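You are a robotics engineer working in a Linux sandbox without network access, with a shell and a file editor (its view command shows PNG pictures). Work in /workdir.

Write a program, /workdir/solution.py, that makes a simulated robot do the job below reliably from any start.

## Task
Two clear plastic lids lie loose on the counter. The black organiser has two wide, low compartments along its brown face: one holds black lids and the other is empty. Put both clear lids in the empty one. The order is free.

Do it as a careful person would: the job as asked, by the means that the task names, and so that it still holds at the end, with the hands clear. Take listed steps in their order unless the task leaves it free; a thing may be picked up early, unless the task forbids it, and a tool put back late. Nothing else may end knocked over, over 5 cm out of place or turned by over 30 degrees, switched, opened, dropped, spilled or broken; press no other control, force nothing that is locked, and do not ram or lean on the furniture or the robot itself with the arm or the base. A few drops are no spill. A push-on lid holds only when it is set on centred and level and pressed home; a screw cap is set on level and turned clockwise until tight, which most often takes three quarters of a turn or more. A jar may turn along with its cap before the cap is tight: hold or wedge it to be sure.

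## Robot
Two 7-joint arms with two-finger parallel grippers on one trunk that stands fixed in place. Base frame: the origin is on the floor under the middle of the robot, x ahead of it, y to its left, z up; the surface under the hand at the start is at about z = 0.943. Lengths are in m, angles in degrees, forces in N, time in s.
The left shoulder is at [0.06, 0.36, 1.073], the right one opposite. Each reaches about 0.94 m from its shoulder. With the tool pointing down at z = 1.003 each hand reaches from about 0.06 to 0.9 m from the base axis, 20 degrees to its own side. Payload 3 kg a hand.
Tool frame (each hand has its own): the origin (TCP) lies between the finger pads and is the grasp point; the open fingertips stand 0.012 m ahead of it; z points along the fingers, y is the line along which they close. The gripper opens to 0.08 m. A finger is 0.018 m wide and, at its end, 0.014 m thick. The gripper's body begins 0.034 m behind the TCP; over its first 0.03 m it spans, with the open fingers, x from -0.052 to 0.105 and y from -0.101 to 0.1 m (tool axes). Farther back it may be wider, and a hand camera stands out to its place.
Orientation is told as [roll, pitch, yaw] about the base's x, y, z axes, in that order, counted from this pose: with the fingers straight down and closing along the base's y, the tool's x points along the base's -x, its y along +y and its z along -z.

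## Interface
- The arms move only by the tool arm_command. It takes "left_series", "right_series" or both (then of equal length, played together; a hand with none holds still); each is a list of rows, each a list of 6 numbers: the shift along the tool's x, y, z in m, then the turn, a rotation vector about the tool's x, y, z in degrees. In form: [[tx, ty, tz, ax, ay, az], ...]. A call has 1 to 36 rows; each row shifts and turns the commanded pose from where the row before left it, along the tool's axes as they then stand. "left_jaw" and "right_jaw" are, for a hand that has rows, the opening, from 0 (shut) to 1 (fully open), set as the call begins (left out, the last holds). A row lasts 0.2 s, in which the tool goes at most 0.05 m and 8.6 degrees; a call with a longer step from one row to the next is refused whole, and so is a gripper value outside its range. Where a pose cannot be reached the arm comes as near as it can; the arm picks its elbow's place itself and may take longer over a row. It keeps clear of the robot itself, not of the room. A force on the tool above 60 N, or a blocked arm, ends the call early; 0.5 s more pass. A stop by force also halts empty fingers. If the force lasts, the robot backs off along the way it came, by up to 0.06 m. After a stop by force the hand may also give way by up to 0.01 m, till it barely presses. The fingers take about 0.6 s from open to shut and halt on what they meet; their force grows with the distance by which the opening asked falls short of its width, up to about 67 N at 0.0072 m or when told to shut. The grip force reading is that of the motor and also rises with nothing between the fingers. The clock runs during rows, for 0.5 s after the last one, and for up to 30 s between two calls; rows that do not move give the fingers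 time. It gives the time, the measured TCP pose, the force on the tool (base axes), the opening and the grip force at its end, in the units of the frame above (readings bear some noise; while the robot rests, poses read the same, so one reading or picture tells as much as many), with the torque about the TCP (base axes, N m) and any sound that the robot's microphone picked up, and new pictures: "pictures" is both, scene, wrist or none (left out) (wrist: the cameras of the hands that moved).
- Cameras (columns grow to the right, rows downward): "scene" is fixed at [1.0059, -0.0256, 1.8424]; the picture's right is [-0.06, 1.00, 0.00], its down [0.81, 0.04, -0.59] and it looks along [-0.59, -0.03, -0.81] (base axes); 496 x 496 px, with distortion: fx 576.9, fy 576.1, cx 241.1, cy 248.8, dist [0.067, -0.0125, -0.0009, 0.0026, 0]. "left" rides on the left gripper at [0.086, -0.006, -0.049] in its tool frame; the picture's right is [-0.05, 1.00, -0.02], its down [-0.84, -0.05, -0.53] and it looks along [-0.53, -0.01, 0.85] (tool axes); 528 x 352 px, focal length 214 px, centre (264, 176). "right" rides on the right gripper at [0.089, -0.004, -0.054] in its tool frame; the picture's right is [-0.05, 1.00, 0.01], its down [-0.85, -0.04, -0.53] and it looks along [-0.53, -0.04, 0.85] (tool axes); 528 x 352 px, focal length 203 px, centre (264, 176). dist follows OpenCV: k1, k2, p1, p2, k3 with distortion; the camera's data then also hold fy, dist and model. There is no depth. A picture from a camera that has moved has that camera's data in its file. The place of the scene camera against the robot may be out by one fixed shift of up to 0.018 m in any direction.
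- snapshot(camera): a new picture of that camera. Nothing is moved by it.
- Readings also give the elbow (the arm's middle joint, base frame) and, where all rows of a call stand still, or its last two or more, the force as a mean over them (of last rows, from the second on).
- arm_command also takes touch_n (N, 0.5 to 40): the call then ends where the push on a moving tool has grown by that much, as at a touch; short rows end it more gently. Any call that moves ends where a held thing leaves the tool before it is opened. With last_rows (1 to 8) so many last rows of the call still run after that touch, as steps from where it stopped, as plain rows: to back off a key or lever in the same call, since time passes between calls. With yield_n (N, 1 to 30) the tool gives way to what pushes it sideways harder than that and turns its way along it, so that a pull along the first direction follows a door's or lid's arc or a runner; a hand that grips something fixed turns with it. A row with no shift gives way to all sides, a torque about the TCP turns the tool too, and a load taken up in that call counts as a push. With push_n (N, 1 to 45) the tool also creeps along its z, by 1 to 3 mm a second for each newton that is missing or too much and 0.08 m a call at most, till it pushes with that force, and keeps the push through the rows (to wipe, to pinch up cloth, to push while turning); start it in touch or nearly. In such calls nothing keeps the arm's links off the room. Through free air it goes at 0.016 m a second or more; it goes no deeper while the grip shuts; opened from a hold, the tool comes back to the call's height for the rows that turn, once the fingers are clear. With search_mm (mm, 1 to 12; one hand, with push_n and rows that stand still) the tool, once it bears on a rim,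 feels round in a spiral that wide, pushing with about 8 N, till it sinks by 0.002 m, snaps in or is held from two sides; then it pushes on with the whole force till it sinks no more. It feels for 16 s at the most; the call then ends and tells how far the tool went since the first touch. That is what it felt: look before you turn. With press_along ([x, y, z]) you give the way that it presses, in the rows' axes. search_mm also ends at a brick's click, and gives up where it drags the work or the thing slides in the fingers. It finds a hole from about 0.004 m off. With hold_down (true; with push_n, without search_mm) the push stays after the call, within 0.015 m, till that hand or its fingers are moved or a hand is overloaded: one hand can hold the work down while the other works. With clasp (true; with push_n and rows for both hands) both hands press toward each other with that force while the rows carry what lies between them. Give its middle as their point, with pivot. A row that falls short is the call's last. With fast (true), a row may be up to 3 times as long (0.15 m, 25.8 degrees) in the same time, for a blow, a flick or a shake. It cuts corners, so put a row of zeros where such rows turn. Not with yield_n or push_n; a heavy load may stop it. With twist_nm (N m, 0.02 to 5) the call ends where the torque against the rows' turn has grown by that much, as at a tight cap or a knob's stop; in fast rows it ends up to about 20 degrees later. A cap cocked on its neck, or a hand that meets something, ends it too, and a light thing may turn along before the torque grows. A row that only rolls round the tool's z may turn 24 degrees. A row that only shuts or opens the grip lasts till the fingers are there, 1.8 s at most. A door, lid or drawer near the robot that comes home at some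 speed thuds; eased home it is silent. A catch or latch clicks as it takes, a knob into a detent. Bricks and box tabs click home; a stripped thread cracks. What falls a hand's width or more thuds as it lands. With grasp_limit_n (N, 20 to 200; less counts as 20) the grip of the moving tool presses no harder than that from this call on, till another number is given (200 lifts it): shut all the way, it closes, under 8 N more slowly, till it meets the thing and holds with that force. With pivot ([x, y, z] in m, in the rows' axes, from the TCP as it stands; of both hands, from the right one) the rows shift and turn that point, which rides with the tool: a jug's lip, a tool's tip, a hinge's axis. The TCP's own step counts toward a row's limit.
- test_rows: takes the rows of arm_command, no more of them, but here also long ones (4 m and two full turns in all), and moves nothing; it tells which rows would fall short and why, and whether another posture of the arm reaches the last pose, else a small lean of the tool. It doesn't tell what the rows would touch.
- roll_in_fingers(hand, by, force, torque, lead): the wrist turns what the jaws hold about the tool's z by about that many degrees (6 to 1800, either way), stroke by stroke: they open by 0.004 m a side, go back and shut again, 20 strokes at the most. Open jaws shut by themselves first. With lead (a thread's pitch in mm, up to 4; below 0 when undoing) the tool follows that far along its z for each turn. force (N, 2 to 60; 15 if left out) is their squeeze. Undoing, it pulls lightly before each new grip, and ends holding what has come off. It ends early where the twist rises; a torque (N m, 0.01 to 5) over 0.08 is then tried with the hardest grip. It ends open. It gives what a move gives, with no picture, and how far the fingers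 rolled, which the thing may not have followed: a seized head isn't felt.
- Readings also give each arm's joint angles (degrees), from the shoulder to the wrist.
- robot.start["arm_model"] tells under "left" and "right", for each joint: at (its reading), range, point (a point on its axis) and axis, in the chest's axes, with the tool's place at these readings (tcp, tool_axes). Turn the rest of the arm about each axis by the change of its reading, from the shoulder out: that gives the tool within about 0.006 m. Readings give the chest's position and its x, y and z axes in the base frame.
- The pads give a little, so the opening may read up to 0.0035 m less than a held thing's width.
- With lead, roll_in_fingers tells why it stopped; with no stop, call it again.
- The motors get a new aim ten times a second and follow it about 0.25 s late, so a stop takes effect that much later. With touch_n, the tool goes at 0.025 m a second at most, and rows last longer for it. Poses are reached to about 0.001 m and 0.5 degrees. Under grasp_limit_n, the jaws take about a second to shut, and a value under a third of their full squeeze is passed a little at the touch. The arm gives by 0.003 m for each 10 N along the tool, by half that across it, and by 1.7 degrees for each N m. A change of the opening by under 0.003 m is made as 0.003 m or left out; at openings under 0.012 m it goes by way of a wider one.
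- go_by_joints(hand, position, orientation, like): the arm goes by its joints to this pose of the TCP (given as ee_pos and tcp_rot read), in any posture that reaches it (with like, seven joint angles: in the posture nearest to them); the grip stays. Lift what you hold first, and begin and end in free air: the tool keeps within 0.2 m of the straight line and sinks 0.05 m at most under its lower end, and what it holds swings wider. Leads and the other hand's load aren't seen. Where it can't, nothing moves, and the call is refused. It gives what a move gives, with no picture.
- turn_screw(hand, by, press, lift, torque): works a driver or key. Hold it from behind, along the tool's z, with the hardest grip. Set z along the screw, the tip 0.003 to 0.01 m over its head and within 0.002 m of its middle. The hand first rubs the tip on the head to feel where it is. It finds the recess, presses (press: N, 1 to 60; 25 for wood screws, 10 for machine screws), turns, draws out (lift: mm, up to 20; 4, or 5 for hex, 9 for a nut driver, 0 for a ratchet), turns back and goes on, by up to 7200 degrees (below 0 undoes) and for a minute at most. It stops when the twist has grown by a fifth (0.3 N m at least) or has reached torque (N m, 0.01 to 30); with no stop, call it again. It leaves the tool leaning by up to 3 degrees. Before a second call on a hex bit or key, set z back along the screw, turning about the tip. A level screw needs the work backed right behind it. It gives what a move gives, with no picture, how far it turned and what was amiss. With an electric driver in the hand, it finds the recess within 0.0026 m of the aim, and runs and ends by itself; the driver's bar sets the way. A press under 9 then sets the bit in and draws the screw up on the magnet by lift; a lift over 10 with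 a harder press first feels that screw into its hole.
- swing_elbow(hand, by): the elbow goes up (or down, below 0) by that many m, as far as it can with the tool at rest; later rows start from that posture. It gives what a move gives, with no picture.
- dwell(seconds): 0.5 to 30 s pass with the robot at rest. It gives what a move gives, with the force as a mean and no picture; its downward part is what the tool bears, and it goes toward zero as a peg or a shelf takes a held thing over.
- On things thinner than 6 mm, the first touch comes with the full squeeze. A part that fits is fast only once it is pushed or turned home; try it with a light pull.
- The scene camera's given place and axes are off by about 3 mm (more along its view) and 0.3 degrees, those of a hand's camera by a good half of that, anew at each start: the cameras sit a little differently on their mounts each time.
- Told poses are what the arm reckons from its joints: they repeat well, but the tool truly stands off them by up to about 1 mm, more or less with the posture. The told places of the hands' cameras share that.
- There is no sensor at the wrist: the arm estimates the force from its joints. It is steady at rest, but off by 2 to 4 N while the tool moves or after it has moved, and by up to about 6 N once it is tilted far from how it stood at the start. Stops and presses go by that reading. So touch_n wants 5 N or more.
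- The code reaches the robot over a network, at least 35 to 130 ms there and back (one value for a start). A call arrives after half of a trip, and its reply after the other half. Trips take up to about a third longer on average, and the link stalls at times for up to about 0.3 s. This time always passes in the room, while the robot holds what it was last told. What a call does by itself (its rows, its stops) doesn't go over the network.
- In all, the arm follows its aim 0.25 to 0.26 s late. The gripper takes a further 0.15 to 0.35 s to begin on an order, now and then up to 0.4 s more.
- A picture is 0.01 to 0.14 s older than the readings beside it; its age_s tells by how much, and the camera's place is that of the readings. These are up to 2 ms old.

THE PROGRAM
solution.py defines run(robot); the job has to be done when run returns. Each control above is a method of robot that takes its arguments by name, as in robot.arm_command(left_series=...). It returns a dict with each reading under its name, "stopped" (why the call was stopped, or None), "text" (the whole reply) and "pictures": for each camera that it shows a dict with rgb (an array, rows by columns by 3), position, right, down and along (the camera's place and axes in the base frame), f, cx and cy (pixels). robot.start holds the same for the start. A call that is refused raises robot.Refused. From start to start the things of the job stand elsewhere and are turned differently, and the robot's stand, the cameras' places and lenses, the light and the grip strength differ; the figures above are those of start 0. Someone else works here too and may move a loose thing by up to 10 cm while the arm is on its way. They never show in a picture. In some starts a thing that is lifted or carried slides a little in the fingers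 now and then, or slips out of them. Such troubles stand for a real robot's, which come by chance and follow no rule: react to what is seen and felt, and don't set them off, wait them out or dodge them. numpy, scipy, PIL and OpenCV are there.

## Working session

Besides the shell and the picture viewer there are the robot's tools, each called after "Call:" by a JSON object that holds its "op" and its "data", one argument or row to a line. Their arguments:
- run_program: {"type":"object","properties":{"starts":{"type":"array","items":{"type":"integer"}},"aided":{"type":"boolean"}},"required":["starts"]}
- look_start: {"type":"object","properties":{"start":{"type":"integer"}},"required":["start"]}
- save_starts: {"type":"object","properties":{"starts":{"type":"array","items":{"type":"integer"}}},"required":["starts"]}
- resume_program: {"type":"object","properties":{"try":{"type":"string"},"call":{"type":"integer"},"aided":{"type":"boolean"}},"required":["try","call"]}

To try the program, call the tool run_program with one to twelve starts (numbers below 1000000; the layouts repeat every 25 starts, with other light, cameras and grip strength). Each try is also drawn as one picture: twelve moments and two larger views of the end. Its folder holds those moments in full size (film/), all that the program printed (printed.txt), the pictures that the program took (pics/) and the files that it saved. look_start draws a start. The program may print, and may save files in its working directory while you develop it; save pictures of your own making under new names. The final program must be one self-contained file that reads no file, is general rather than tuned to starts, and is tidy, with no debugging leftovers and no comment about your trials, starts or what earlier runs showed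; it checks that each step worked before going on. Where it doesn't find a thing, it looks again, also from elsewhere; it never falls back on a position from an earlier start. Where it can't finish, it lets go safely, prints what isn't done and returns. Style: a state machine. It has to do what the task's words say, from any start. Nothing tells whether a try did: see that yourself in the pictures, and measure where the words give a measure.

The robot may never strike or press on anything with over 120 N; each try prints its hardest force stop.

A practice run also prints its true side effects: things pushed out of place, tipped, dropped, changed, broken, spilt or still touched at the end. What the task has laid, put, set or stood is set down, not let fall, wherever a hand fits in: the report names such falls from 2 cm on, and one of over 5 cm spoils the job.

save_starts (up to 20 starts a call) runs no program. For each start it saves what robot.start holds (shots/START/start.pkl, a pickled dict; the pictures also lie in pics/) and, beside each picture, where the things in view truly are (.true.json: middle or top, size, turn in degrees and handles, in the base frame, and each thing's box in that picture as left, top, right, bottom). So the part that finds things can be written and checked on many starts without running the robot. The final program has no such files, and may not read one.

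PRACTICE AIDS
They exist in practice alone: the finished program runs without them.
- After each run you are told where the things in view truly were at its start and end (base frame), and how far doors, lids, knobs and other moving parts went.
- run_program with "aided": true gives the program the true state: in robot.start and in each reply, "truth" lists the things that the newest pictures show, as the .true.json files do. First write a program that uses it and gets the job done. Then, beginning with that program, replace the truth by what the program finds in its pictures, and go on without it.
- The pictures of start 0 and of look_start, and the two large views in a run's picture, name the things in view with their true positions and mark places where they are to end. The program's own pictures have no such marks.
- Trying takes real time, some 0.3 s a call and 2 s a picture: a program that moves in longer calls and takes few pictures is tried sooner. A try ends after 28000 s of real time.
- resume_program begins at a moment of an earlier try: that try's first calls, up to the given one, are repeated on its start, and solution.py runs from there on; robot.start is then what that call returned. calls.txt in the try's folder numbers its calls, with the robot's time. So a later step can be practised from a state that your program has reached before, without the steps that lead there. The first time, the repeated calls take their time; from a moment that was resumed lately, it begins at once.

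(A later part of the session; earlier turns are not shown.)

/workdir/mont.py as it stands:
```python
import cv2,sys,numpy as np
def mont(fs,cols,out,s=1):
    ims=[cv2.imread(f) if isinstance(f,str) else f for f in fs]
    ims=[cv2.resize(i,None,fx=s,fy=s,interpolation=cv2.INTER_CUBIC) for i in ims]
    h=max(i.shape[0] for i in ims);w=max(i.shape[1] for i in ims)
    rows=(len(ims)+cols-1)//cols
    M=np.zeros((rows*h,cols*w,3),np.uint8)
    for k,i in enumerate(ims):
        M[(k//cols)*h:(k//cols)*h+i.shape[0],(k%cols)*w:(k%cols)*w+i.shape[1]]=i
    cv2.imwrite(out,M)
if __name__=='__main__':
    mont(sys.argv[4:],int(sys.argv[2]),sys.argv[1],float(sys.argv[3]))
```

View /workdir/v/a.png

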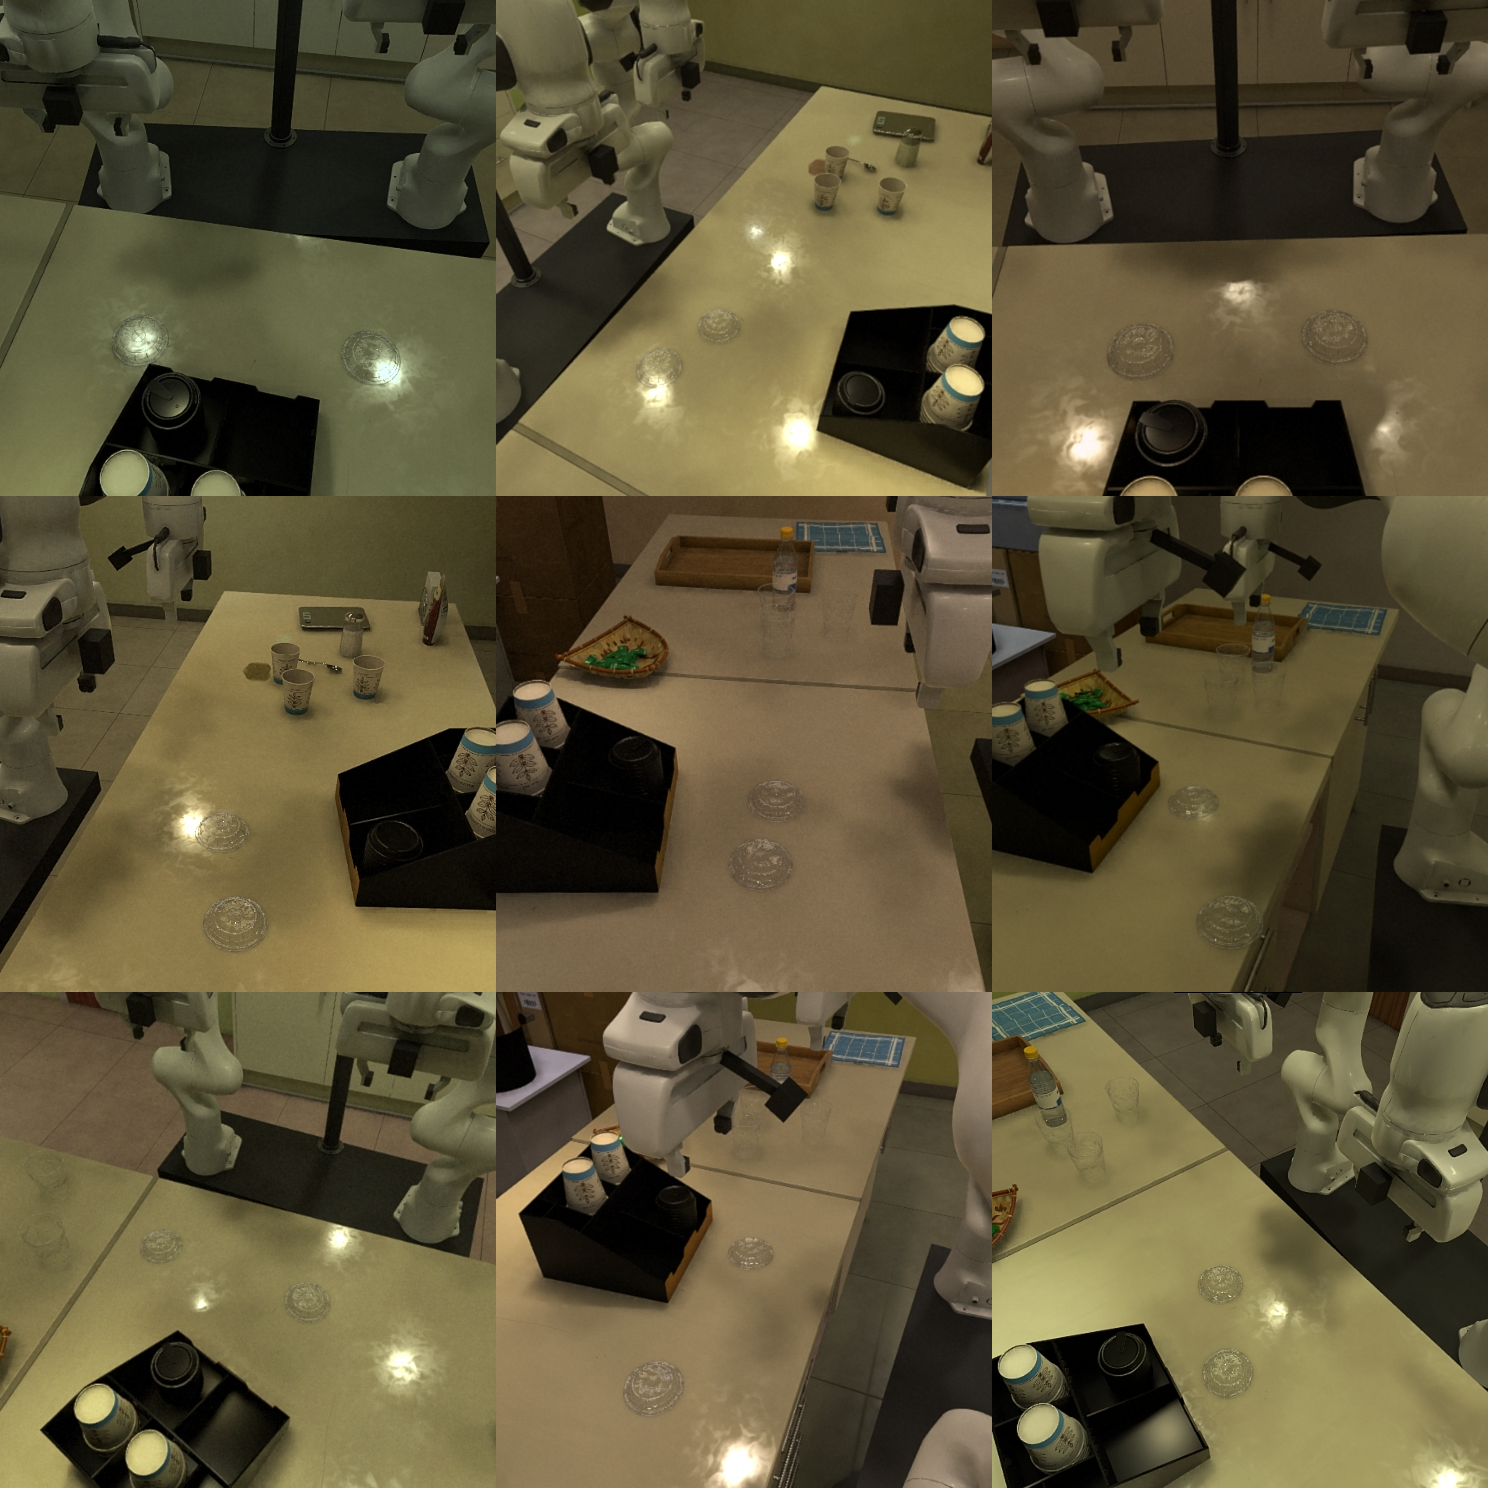

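View /workdir/v/b.png

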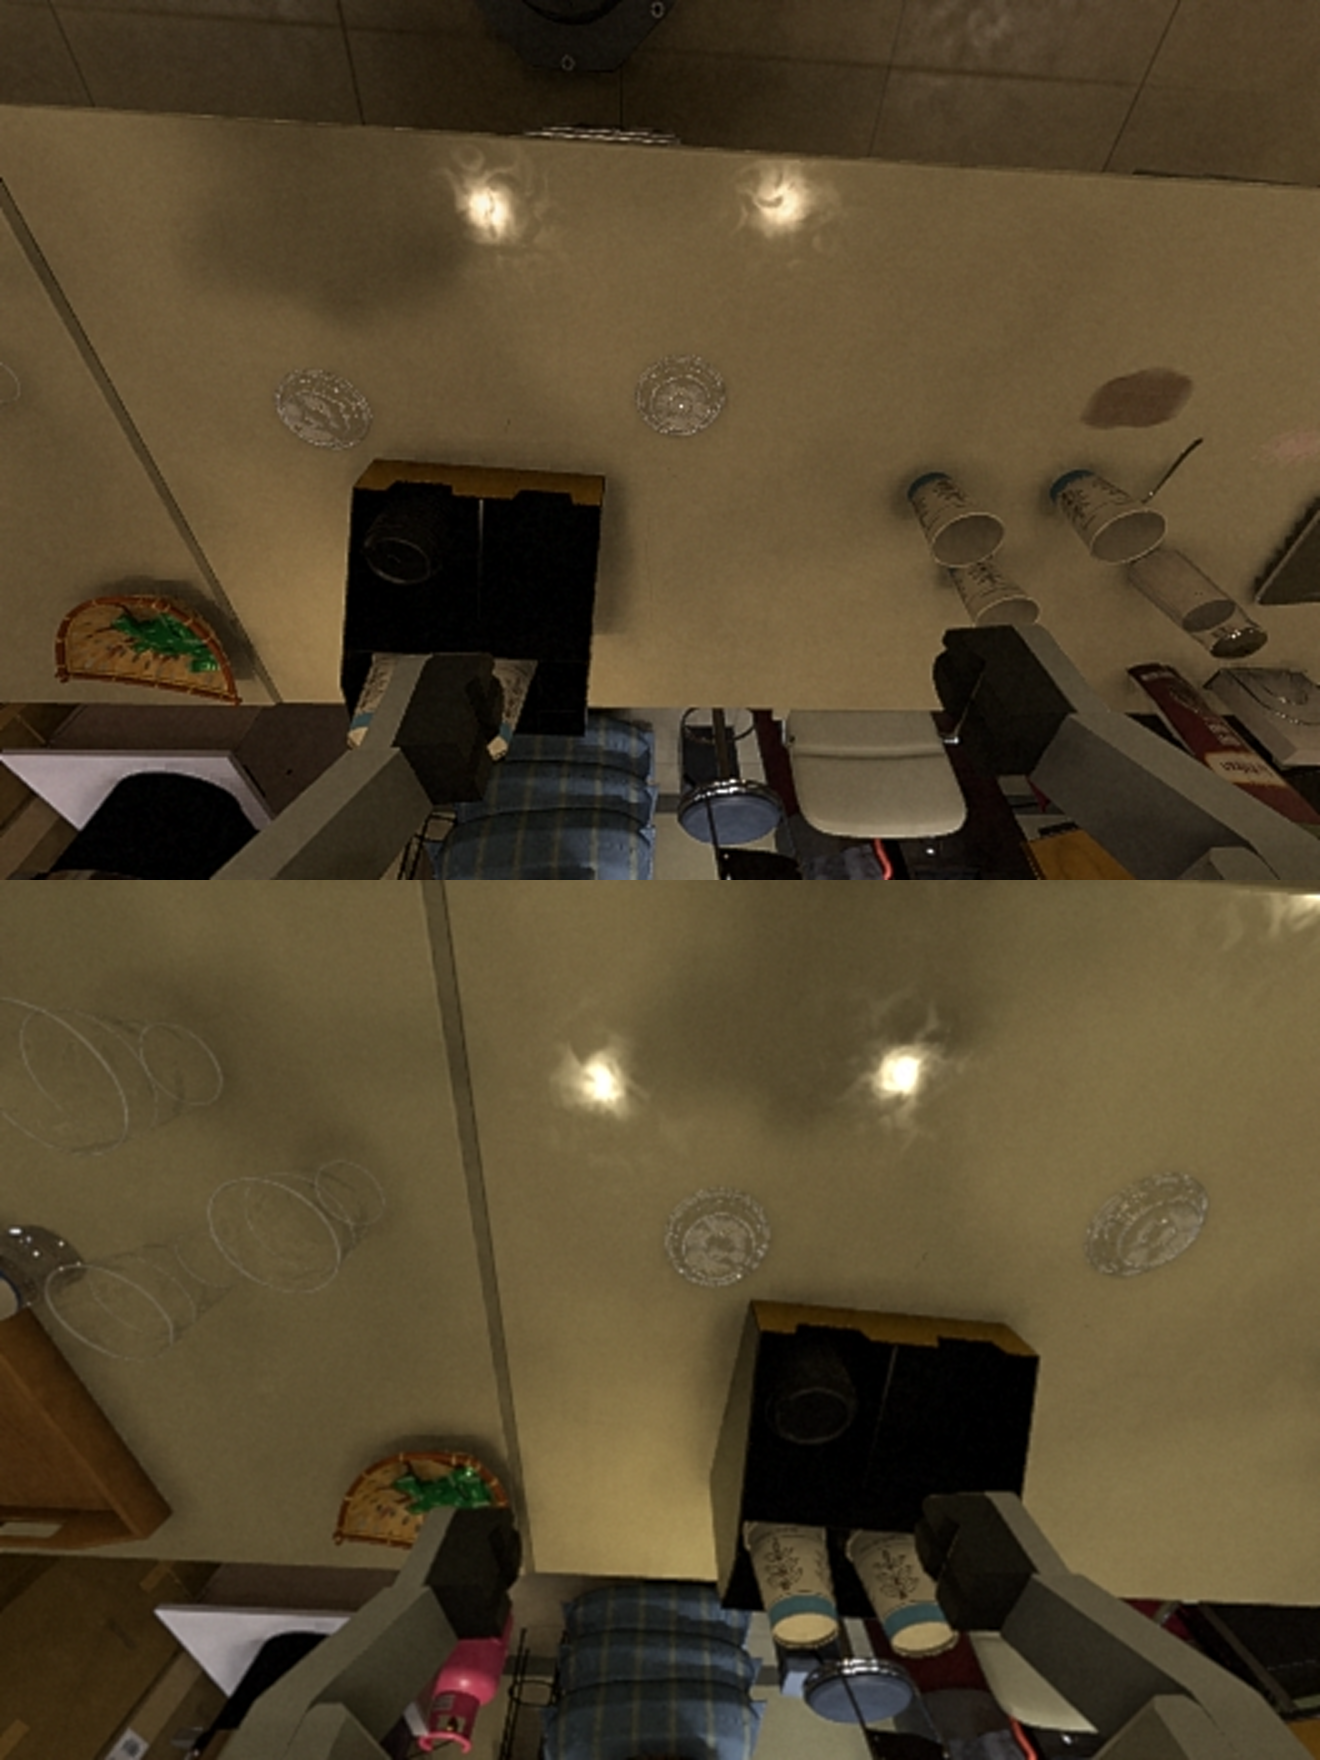

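```bash
cd /workdir; cat > lib0.py <<'E'
import numpy as np, pickle
from scipy.spatial.transform import Rotation as Rot
R0=np.diag([-1.,1,-1])
def rpy2R(r): return Rot.from_euler('xyz',r,degrees=True).as_matrix()@R0
def R2rpy(R): return Rot.from_matrix(R@R0.T).as_euler('xyz',degrees=True)
class Arm:
    def __init__(s,robot,h):
        s.r=robot;s.h=h;s.last=robot.start;s.sync()
    def meas(s): return np.array(s.last[s.h+'_ee_pos']),rpy2R(s.last[s.h+'_tcp_rot'])
    def sync(s): s.p,s.R=s.meas()
    def rows(s,p,R,step=0.04,ang=8):
        p=np.array(p,float)
        rv=Rot.from_matrix(s.R.T@R).as_rotvec()
        n=max(1,int(np.ceil(np.linalg.norm(p-s.p)/step)),int(np.ceil(np.degrees(np.linalg.norm(rv))/ang)))
        out=[];Rc=s.R
        for i in range(n):
            out.append([*map(float,Rc.T@(p-s.p)/n),*map(float,np.degrees(rv)/n)])
            Rc=Rc@Rot.from_rotvec(rv/n).as_matrix()
        return out
    def go(s,p,R=None,step=0.04,ang=8,jaw=None,still=0,**k):
        R=s.R if R is None else R
        rows=s.rows(p,R,step,ang)+[[0]*6]*still
        pics=k.pop('pictures',None)
        while rows:
            a={s.h+'_series':rows[:36]};rows=rows[36:]
            if jaw is not None:a[s.h+'_jaw']=jaw
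            if pics and not rows:a['pictures']=pics
            s.last=s.r.arm_command(**a,**k)
            if s.last['stopped']: break
        s.sync()
        print(s.h,'go',np.round(p,4),'->',s.last[s.h+'_ee_pos'],s.last[s.h+'_tcp_rot'],'F',s.last[s.h+'_ft_force'],'w',s.last[s.h+'_grip_width'],s.last[s.h+'_grip_force'],s.last['stopped'])
        return s.last
E
cat lib0.py > solution.py; cat >> solution.py <<'E'
def run(robot):
    L=Arm(robot,'left');Rr=Arm(robot,'right')
    out=[]
    def keep(r): out.append(r)
    lid=np.array([0.571,0.155,0.943])
    keep(L.go(lid+[0.05,0,0.15],rpy2R([0,0,0]),pictures='both',still=2))
    print(L.last['text'])
    keep(L.go(lid+[0.085,0,0.07],rpy2R([0,0,0]),pictures='both',still=2))
    keep(L.go(lid+[0,0,0.05],rpy2R([0,0,0]),pictures='both',still=2))
    keep(L.go(lid+[-0.07,0,0.05],rpy2R([0,0,0]),pictures='wrist',still=2))
    keep(L.go(lid+[-0.07,0,0.02],rpy2R([0,0,0]),pictures='wrist',still=2))
    keep(L.go(lid+[-0.07,0,0.025],rpy2R([0,-15,0]),pictures='both',still=2))
    keep(L.go([0.5,0.1,1.05],rpy2R([0,0,0]),still=2))
    keep(L.go([0.55,-0.02,1.03],rpy2R([0,-20,0]),pictures='both',still=2))
    keep(L.go([0.65,0.0,1.15],rpy2R([0,0,0]),pictures='both',still=2))
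    keep(L.go([0.78,0.0,1.25],rpy2R([0,0,0]),pictures='both',still=2))
    keep(L.go([0.72,0.2,1.2],rpy2R([0,0,-60]),pictures='both',still=2))
    keep(L.go([0.76,0.14,1.1],rpy2R([0,-10,-90]),pictures='both',still=2))
    keep(L.go([0.6,0.1,1.2],rpy2R([0,0,0]),still=2))
    keep(Rr.go([0.6,-0.15,1.25],rpy2R([0,-50,90]),pictures='both',still=2))
    pickle.dump(out,open('out.pkl','wb'))
E
```

```text
(no output)
```

Call:
{"op": "run_program", "data": {
  "starts": [0],
  "aided": true
}}

```text
start 0: the program ran to its end; ended at 29 s after 14 calls; force stops 0; side effects: none; picture: runs/003_start0/film.png
truly, at the start (base frame, m): clear lid middle [0.563, -0.234, 0.952], turned -61.0 degrees; organiser front left bay top [0.733, -0.016, 0.947], turned -99.0 degrees; clear lid middle [0.571, 0.155, 0.952], turned 103.0 degrees; black lid middle [0.698, -0.155, 1.035], turned -122.0 degrees; black lid middle [0.698, -0.155, 1.027], turned 92.0 degrees; black lid middle [0.698, -0.155, 1.019], turned -9.0 degrees; black lid middle [0.698, -0.155, 1.011], turned 137.0 degrees; black lid middle [0.698, -0.154, 1.003], turned -32.0 degrees; black lid middle [0.698, -0.154, 0.995], turned 2.0 degrees; black lid middle [0.698, -0.154, 0.987], turned 81.0 degrees; black lid middle [0.698, -0.154, 0.979], turned -88.0 degrees; paper cup middle [0.835, -0.176, 1.114], turned -17.0 degrees; black lid middle [0.698, -0.154, 0.971], turned -144.0 degrees
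truly, at the end (base frame, m): clear lid middle [0.563, -0.234, 0.952], turned -61.0 degrees; organiser front left bay top [0.733, -0.016, 0.947], turned -99.0 degrees; clear lid middle [0.576, 0.089, 0.952], turned 106.0 degrees; black lid middle [0.698, -0.155, 1.035], turned -122.0 degrees; black lid middle [0.698, -0.155, 1.027], turned 92.0 degrees; black lid middle [0.698, -0.155, 1.019], turned -9.0 degrees; black lid middle [0.698, -0.155, 1.011], turned 137.0 degrees; black lid middle [0.698, -0.154, 1.003], turned -32.0 degrees; black lid middle [0.698, -0.154, 0.995], turned 2.0 degrees; paper cup middle [0.835, -0.176, 1.114], turned -17.0 degrees; black lid middle [0.698, -0.154, 0.987], turned 81.0 degrees; black lid middle [0.698, -0.154, 0.979], turned -88.0 degrees; black lid middle [0.698, -0.154, 0.971], turned -144.0 degrees; paper cup middle [0.851, -0.072, 1.114], turned 164.0 degrees; black lid middle [0.698, -0.154, 0.964], turned -21.0 degrees; black lid middle [0.698, -0.154, 0.956], turned -122.0 degrees
left go [0.621 0.155 1.093] -> [0.6211, 0.1546, 1.093] [0.0, -0.2, 0.0] F [0.3, -1.4, -0.2] w 0.08 0.1 None
t: 3.2
left_ee_pos: [0.6211, 0.1546, 1.093]
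left_tcp_rot: [0.0, -0.2, 0.0]
left_ft_force: [0.3, -1.4, -0.2]
left_mean force: [0.8, -1.19, -0.67]
left_moment: [0.27, 0.24, 0.01]
left_grip_width: 0.08
left_grip_force: 0.1
left_joint angles: [17.4, 7.5, 2.9, 105.7, -0.5, 66.5, 20.5]
left_elbow: [0.1759, 0.3191, 1.3751]
right_ee_pos: [0.4604, -0.266, 1.3355]
right_tcp_rot: [0.0, 0.0, 0.0]
right_ft_force: [-0.4, -1.3, -0.6]
right_mean force: [-0.27, -1.02, -0.33]
right_moment: [0.0, -0.16, 0.04]
right_grip_width: 0.08
right_grip_force: 0.0
right_joint angles: [5.1, -22.1, 5.9, 102.3, 2.3, 99.7, 11.0]
right_elbow: [0.017, -0.355, 1.3968]
left joints allow a turn about the tool's z of: [230.0, -100.0]
chest position: [0.0001, 0.0001, 1.0732]
chest axes: [[1.0, 0.0, 0.0], [0.0, 1.0, 0.0], [0.0, 0.0, 1.0]]
left go [0.656 0.155 1.013] -> [0.6557, 0.1549, 1.0129] [-0.1, 0.2, 0.0] F [1.0, -0.1, -1.6] w 0.08 0.1 None
left go [0.571 0.155 0.993] -> [0.5711, 0.155, 0.9931] [-0.1, 0.2, 0.0] F [1.4, 0.0, -1.3] w 0.08 0.1 None
left go [0.501 0.155 0.993] -> [0.5009, 0.1553, 0.9926] [0.0, -0.3, 0.0] F [1.6, -0.7, -0.9] w 0.08 0.1 None
left go [0.501 0.155 0.963] -> [0.5016, 0.1547, 0.9631] [0.4, 0.1, 0.0] F [0.6, -0.7, -1.5] w 0.08 0.0 None
left go [0.501 0.155 0.968] -> [0.5005, 0.1552, 0.9681] [0.0, -14.9, 0.1] F [0.6, -1.2, -1.9] w 0.08 0.0 None
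left go [0.5  0.1  1.05] -> [0.4994, 0.1003, 1.0496] [-0.3, 0.0, -0.2] F [1.5, -1.3, -1.5] w 0.08 0.0 None
left go [ 0.55 -0.02  1.03] -> [0.5505, -0.0205, 1.0306] [-0.1, -19.8, 0.2] F [2.3, 0.2, 0.3] w 0.08 0.0 None
left go [0.65 0.   1.15] -> [0.649, 0.0003, 1.1506] [0.1, -0.4, -0.3] F [1.0, 0.3, -1.0] w 0.08 0.0 None
left go [0.78 0.   1.25] -> [0.6977, 0.0005, 1.1867] [0.2, -0.2, 0.0] F [1.8, -0.7, -1.3] w 0.08 0.1 None
left go [0.72 0.2  1.2 ] -> [0.7196, 0.2005, 1.2007] [-0.1, -0.1, -59.8] F [1.0, -1.1, -2.0] w 0.08 0.1 None
left go [0.76 0.14 1.1 ] -> [0.76, 0.1399, 1.0996] [0.0, -10.1, -90.0] F [1.2, 0.5, -1.1] w 0.08 0.1 None
left go [0.6 0.1 1.2] -> [0.5998, 0.1002, 1.1998] [0.2, -0.2, 0.0] F [1.3, -0.1, -0.3] w 0.08 0.1 None
right go [ 0.6  -0.15  1.25] -> [0.5999, -0.1503, 1.2503] [-0.2, -50.0, 90.2] F [-2.9, -1.7, 2.7] w 0.08 0.0 None
```

```bash
cd /workdir; ls runs/003_start0 runs/003_start0/pics runs/003_start0/film; python3 mont.py v/a.png 2 1.8 runs/003_start0/pics/00{1,2,3,4,5,6}_left.png
```

```text
runs/003_start0:
calls.txt
film
film.png
out.pkl
pics
printed.txt
solution.py

runs/003_start0/film:
00_0s.png
01_3s.png
02_5s.png
03_7s.png
04_11s.png
05_14s.png
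06_16s.png
07_17s.png
08_20s.png
09_22s.png
10_29s.png
11_29s.png

runs/003_start0/pics:
000_left.json
000_left.png
000_right.json
000_right.png
000_scene.json
000_scene.png
001_left.json
001_left.png
001_scene.json
001_scene.png
002_left.json
002_left.png
002_scene.json
002_scene.png
003_left.json
003_left.png
003_scene.json
003_scene.png
004_left.json
004_left.png
005_left.json
005_left.png
006_left.json
006_left.png
006_scene.json
006_scene.png
008_left.json
008_left.png
008_scene.json
008_scene.png
009_left.json
009_left.png
009_scene.json
009_scene.png
010_left.json
010_left.png
010_scene.json
010_scene.png
011_left.json
011_left.png
011_scene.json
011_scene.png
012_left.json
012_left.png
012_scene.json
012_scene.png
014_right.json
014_right.png
014_scene.json
014_scene.png
```

View /workdir/runs/003_start0/film.png

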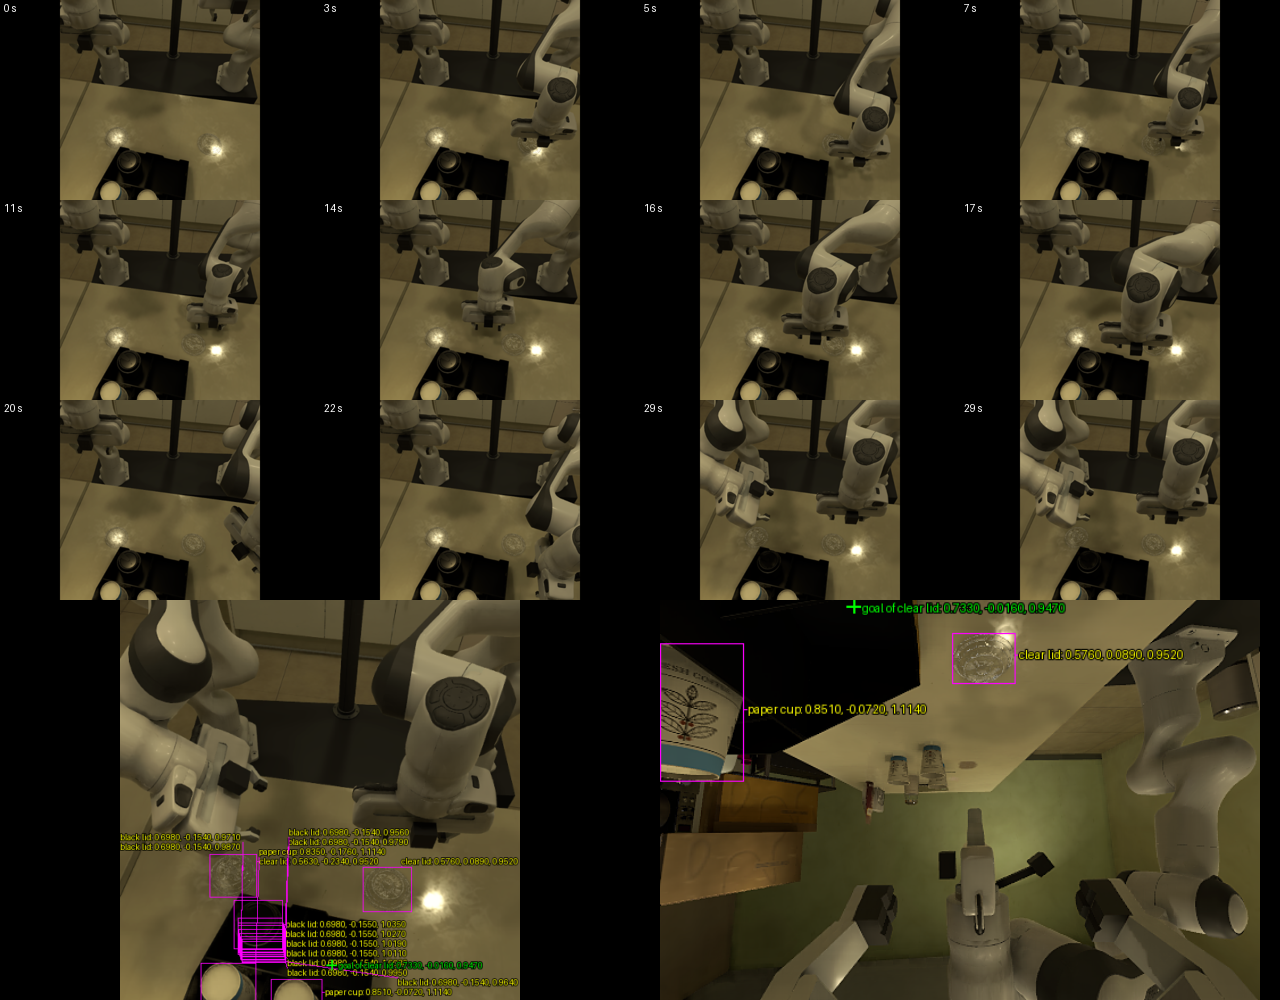

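View /workdir/v/a.png

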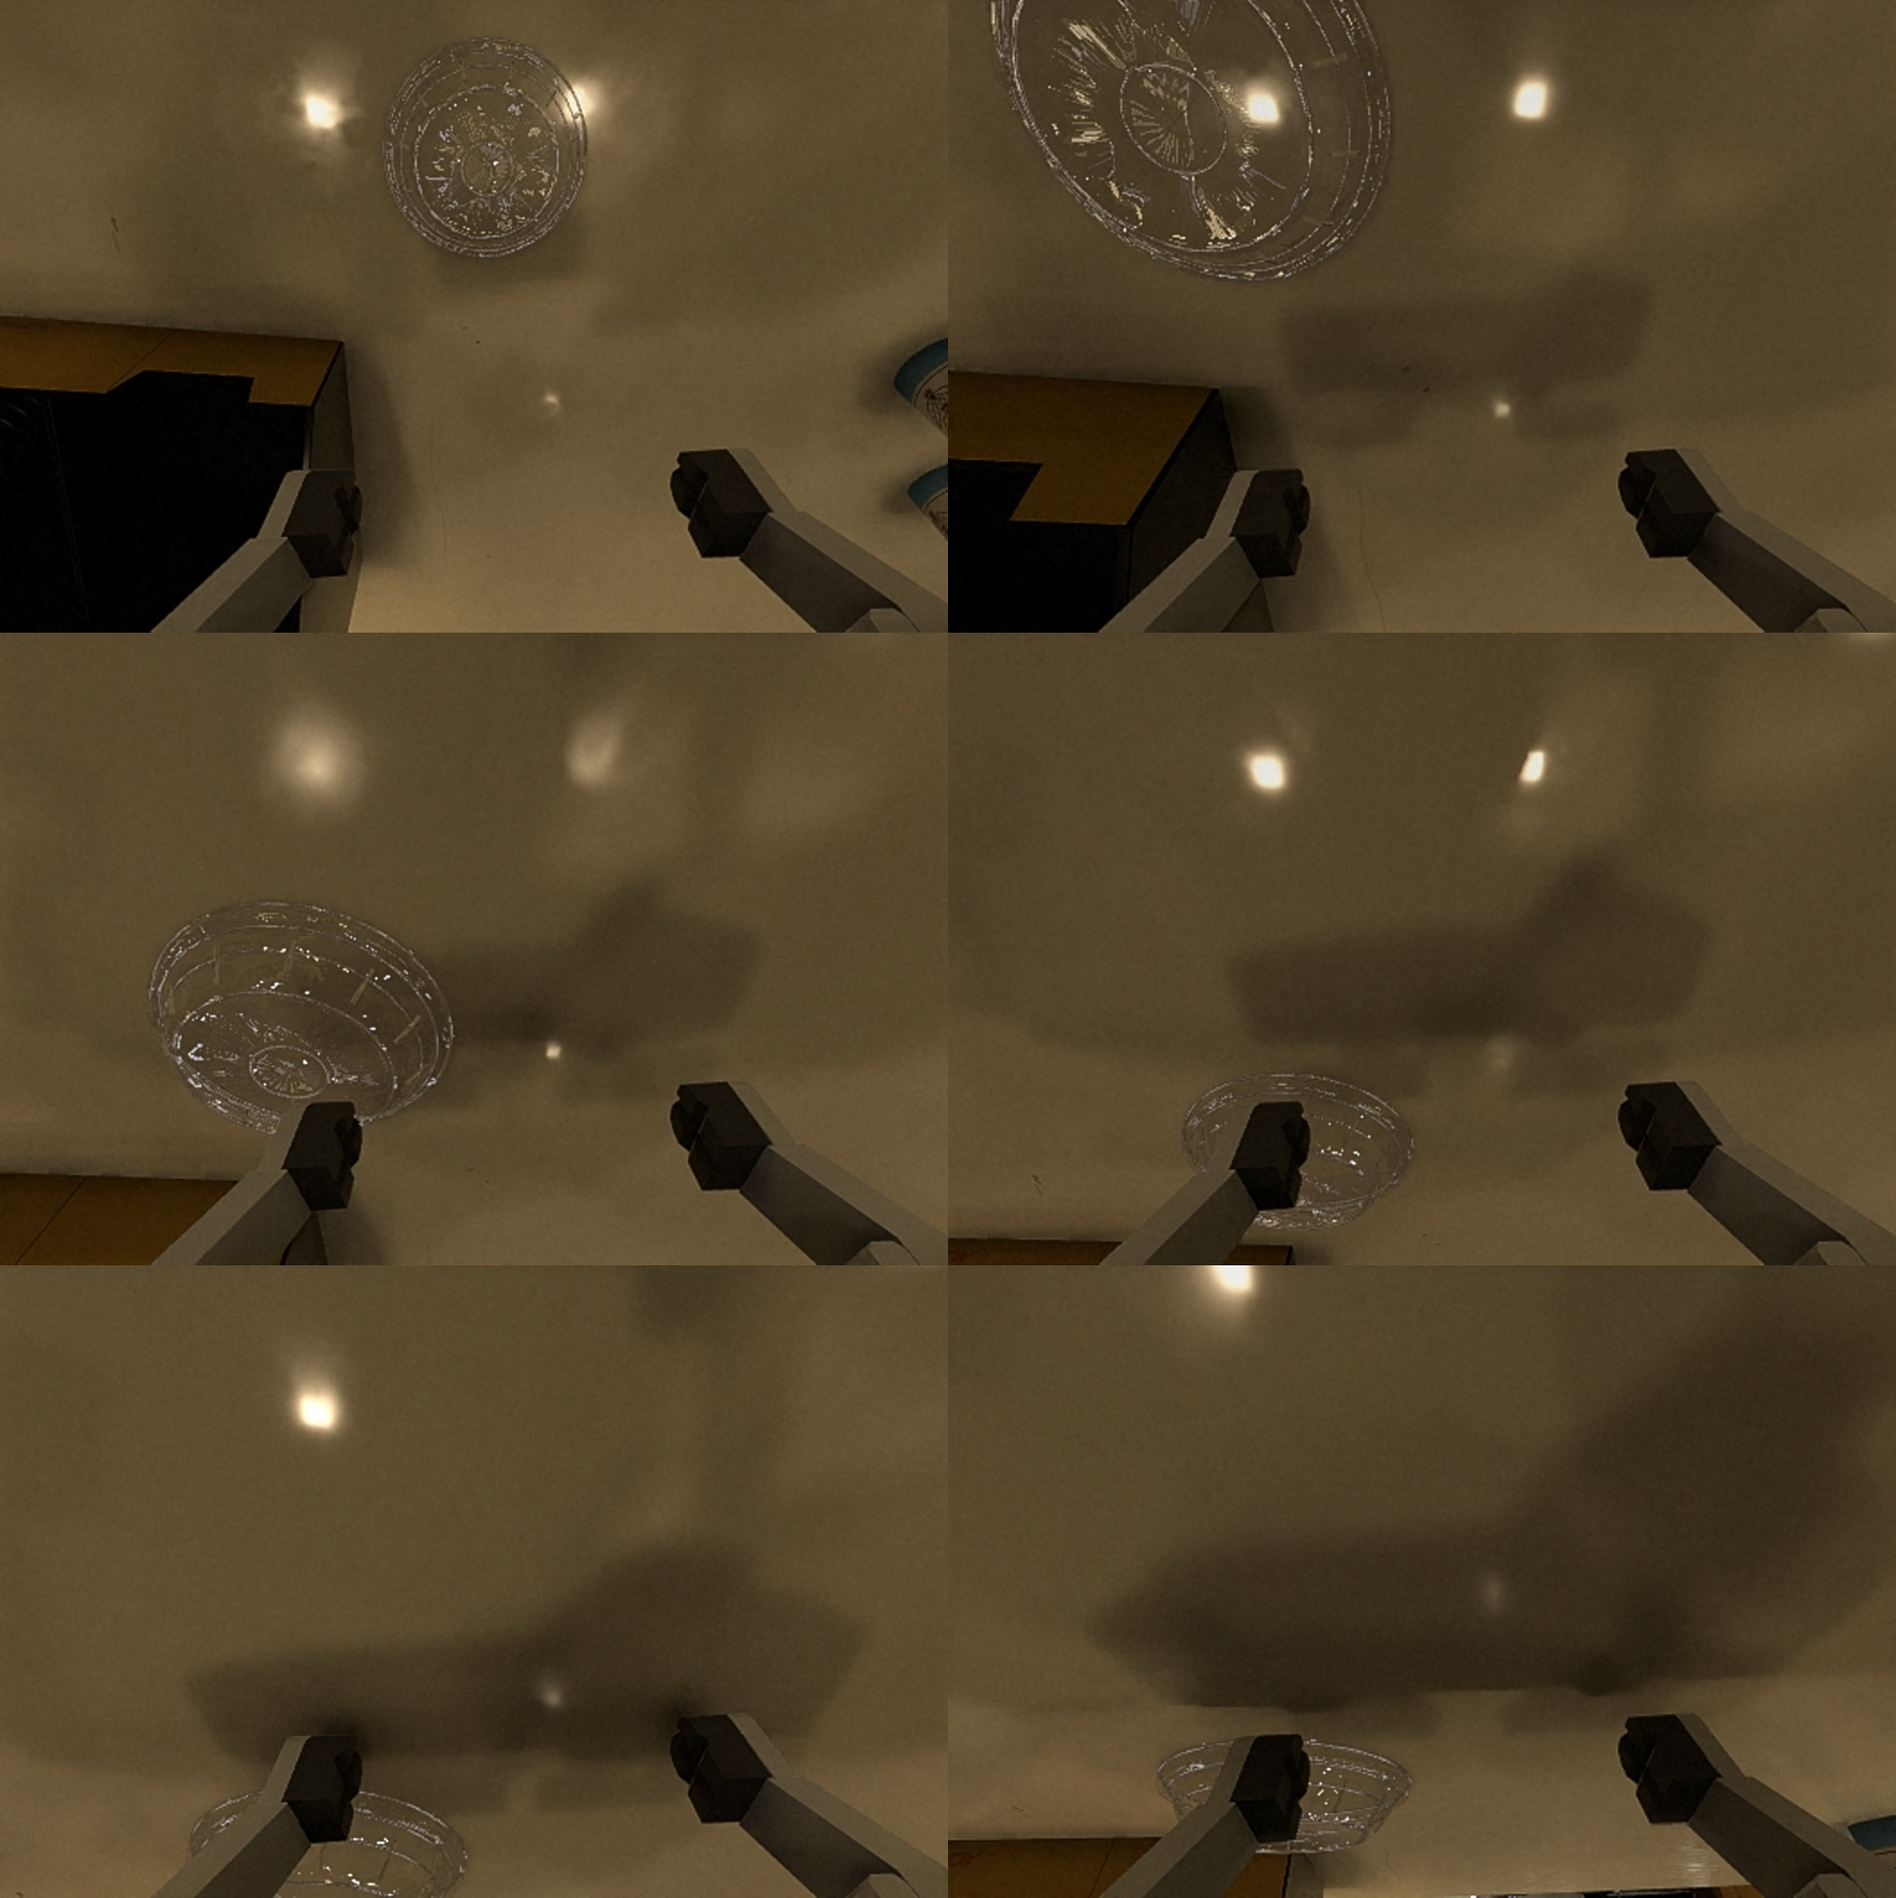

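```bash
cd /workdir; cat > g.py <<'E'
import cv2,numpy as np,sys
from mont import mont
def gam(f,g=0.5):
    i=cv2.imread(f) if isinstance(f,str) else f
    return (255*(i/255.)**g).astype(np.uint8)
if __name__=='__main__':
    mont([gam(f) for f in sys.argv[4:]],int(sys.argv[2]),sys.argv[1],float(sys.argv[3]))
E
python3 g.py v/a.jpg 2 1.3 runs/003_start0/pics/0{08,09,10,11,12}_left.png runs/003_start0/pics/014_right.png
```

```text
(no output)
```

View /workdir/v/a.jpg

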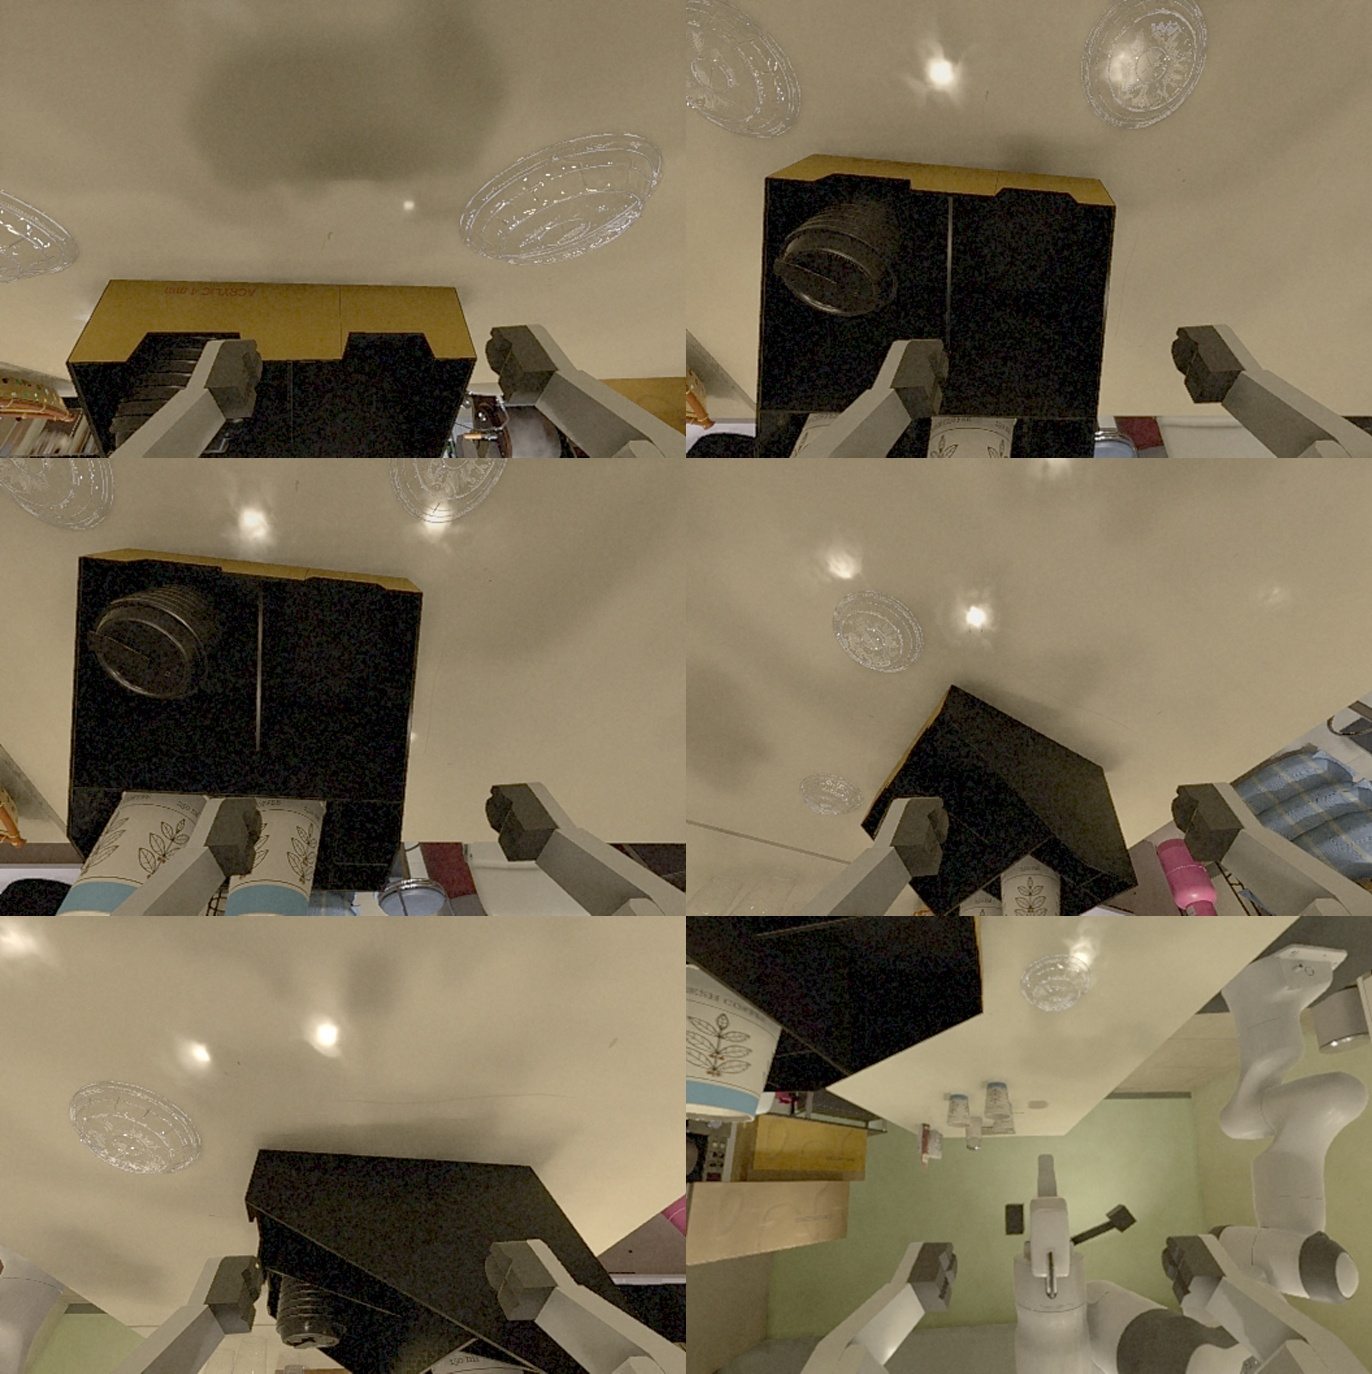

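```bash
cd /workdir; cat > cam.py <<'E'
import numpy as np,json,cv2
def load(p):
    c=json.load(open(p+'.json'));c={k:(np.array(v) if isinstance(v,list) else v) for k,v in c.items()}
    c['rgb']=cv2.imread(p+'.png')[:,:,::-1].copy();return c
def axes(c): return np.array([c['right'],c['down'],c['along']])
def proj(c,P):
    q=(np.asarray(P)-c['position'])@axes(c).T
    x=q[...,0]/q[...,2];y=q[...,1]/q[...,2]
    if 'dist' in c:
        k1,k2,p1,p2,k3=c['dist'];r=x*x+y*y;k=1+k1*r+k2*r*r+k3*r**3
        x,y=x*k+2*p1*x*y+p2*(r+2*x*x),y*k+p1*(r+2*y*y)+2*p2*x*y
    return np.stack([c['f']*x+c['cx'],c.get('fy',c['f'])*y+c['cy']],-1)
def ray(c,u,v):
    if 'dist' in c:
        K=np.array([[c['f'],0,c['cx']],[0,c['fy'],c['cy']],[0,0,1]])
        x,y=cv2.undistortPoints(np.array([[[u,v]]],float),K,np.array(c['dist'],float))[0,0]
    else: x,y=(u-c['cx'])/c['f'],(v-c['cy'])/c['f']
    d=np.array([x,y,1])@axes(c);return d/np.linalg.norm(d)
def tri(obs):
    A=np.zeros((3,3));b=np.zeros(3)
    for c,u,v in obs:
        d=ray(c,u,v);M=np.eye(3)-np.outer(d,d);A+=M;b+=M@c['position']
    P=np.linalg.solve(A,b)
    return P,[np.round(proj(c,P)-[u,v],1) for c,u,v in obs]
def hit(c,u,v,p0,n):
    d=ray(c,u,v);return c['position']+d*((np.array(p0)-c['position'])@n)/(d@n)
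E
python3 - <<'E'
from cam import *
np.set_printoptions(precision=4,suppress=True)
D='runs/003_start0/pics/'
C=[load(D+n) for n in ['008_left','009_left','010_left','011_left','012_left','014_right']]
def o(x,y):
    k=int(x//686)+2*int(y//458); return (C[k],(x%686+.5)/1.3,(y%458+.5)/1.3)
a=np.radians(-9);B=np.array([[np.cos(a),np.sin(a),0],[-np.sin(a),np.cos(a),0],[0,0,1]]);O=np.array([.733,-.016,.943])
def show(n,*px):
    P,e=tri([o(*p) for p in px]);print(n,B@(P-O),e)
show('front bot L',(456,288),(1101,180),(407,579),(951,685),(259,1150))
show('front top L',(476,358),(1116,206),(423,593),(245,1199))
show('front bot R',(109,280),(812,154),(126,548))
show('front top R',(66,362),(765,178),(79,557),(860,824))
show('back bot L',(1104,768),(530,1166))
def pl(n,p,ax,val):
    P=hit(*o(*p),O+B[ax]*val,B[ax]);print(n,B@(P-O))
for p in [(341,359),(349,333),(423,334),(436,358),(127,361),(147,333),(239,333)]: pl('notch',p,0,-0.087)
for p in [(259,1150),(245,1199),(530,1166),(400,1287),(553,1372),(1138,885),(1087,866),(982,1012),(826,1089),(405,801),(388,889)]: pl('side',p,1,0.066)
E
```

```text
front bot L [-0.0699  0.07    0.0063] [array([-1.2,  1.8]), array([-1.5,  0.6]), array([0.2, 0.8]), array([-0.2, -1.3]), array([-1.8, -1.1])]
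front top L [-0.0699  0.0703  0.0603] [array([-0.1,  0.8]), array([-0.6,  0.9]), array([-0.7,  0.6]), array([-2. , -1.6])]
front bot R [-0.0711 -0.1969  0.0037] [array([ 1.9, -0.3]), array([-0.4, -0.3]), array([-1.1, -0.2])]
front top R [-0.0702 -0.1972  0.059 ] [array([ 2.3, -0.9]), array([-0.8, -0.1]), array([-0.9,  0.2]), array([-0.3, -0.1])]
back bot L [0.1929 0.0731 0.012 ] [array([-1. , -0.5]), array([2.1, 0.3])]
notch [-0.087  -0.0302  0.0633]
notch [-0.087  -0.0243  0.0472]
notch [-0.087   0.027   0.0478]
notch [-0.087   0.0325  0.0632]
notch [-0.087  -0.1548  0.0632]
notch [-0.087  -0.1499  0.0473]
notch [-0.087  -0.0952  0.0473]
side [-0.0687  0.066   0.0039]
side [-0.0688  0.066   0.0589]
side [0.1988 0.066  0.0044]
side [0.0423 0.066  0.1221]
side [0.1208 0.066  0.1658]
side [0.2006 0.066  0.1687]
side [0.1245 0.066  0.1689]
side [-0.0719  0.066   0.0557]
side [0.1062 0.066  0.1605]
side [0.068  0.066  0.1574]
side [0.1596 0.066  0.1818]
```

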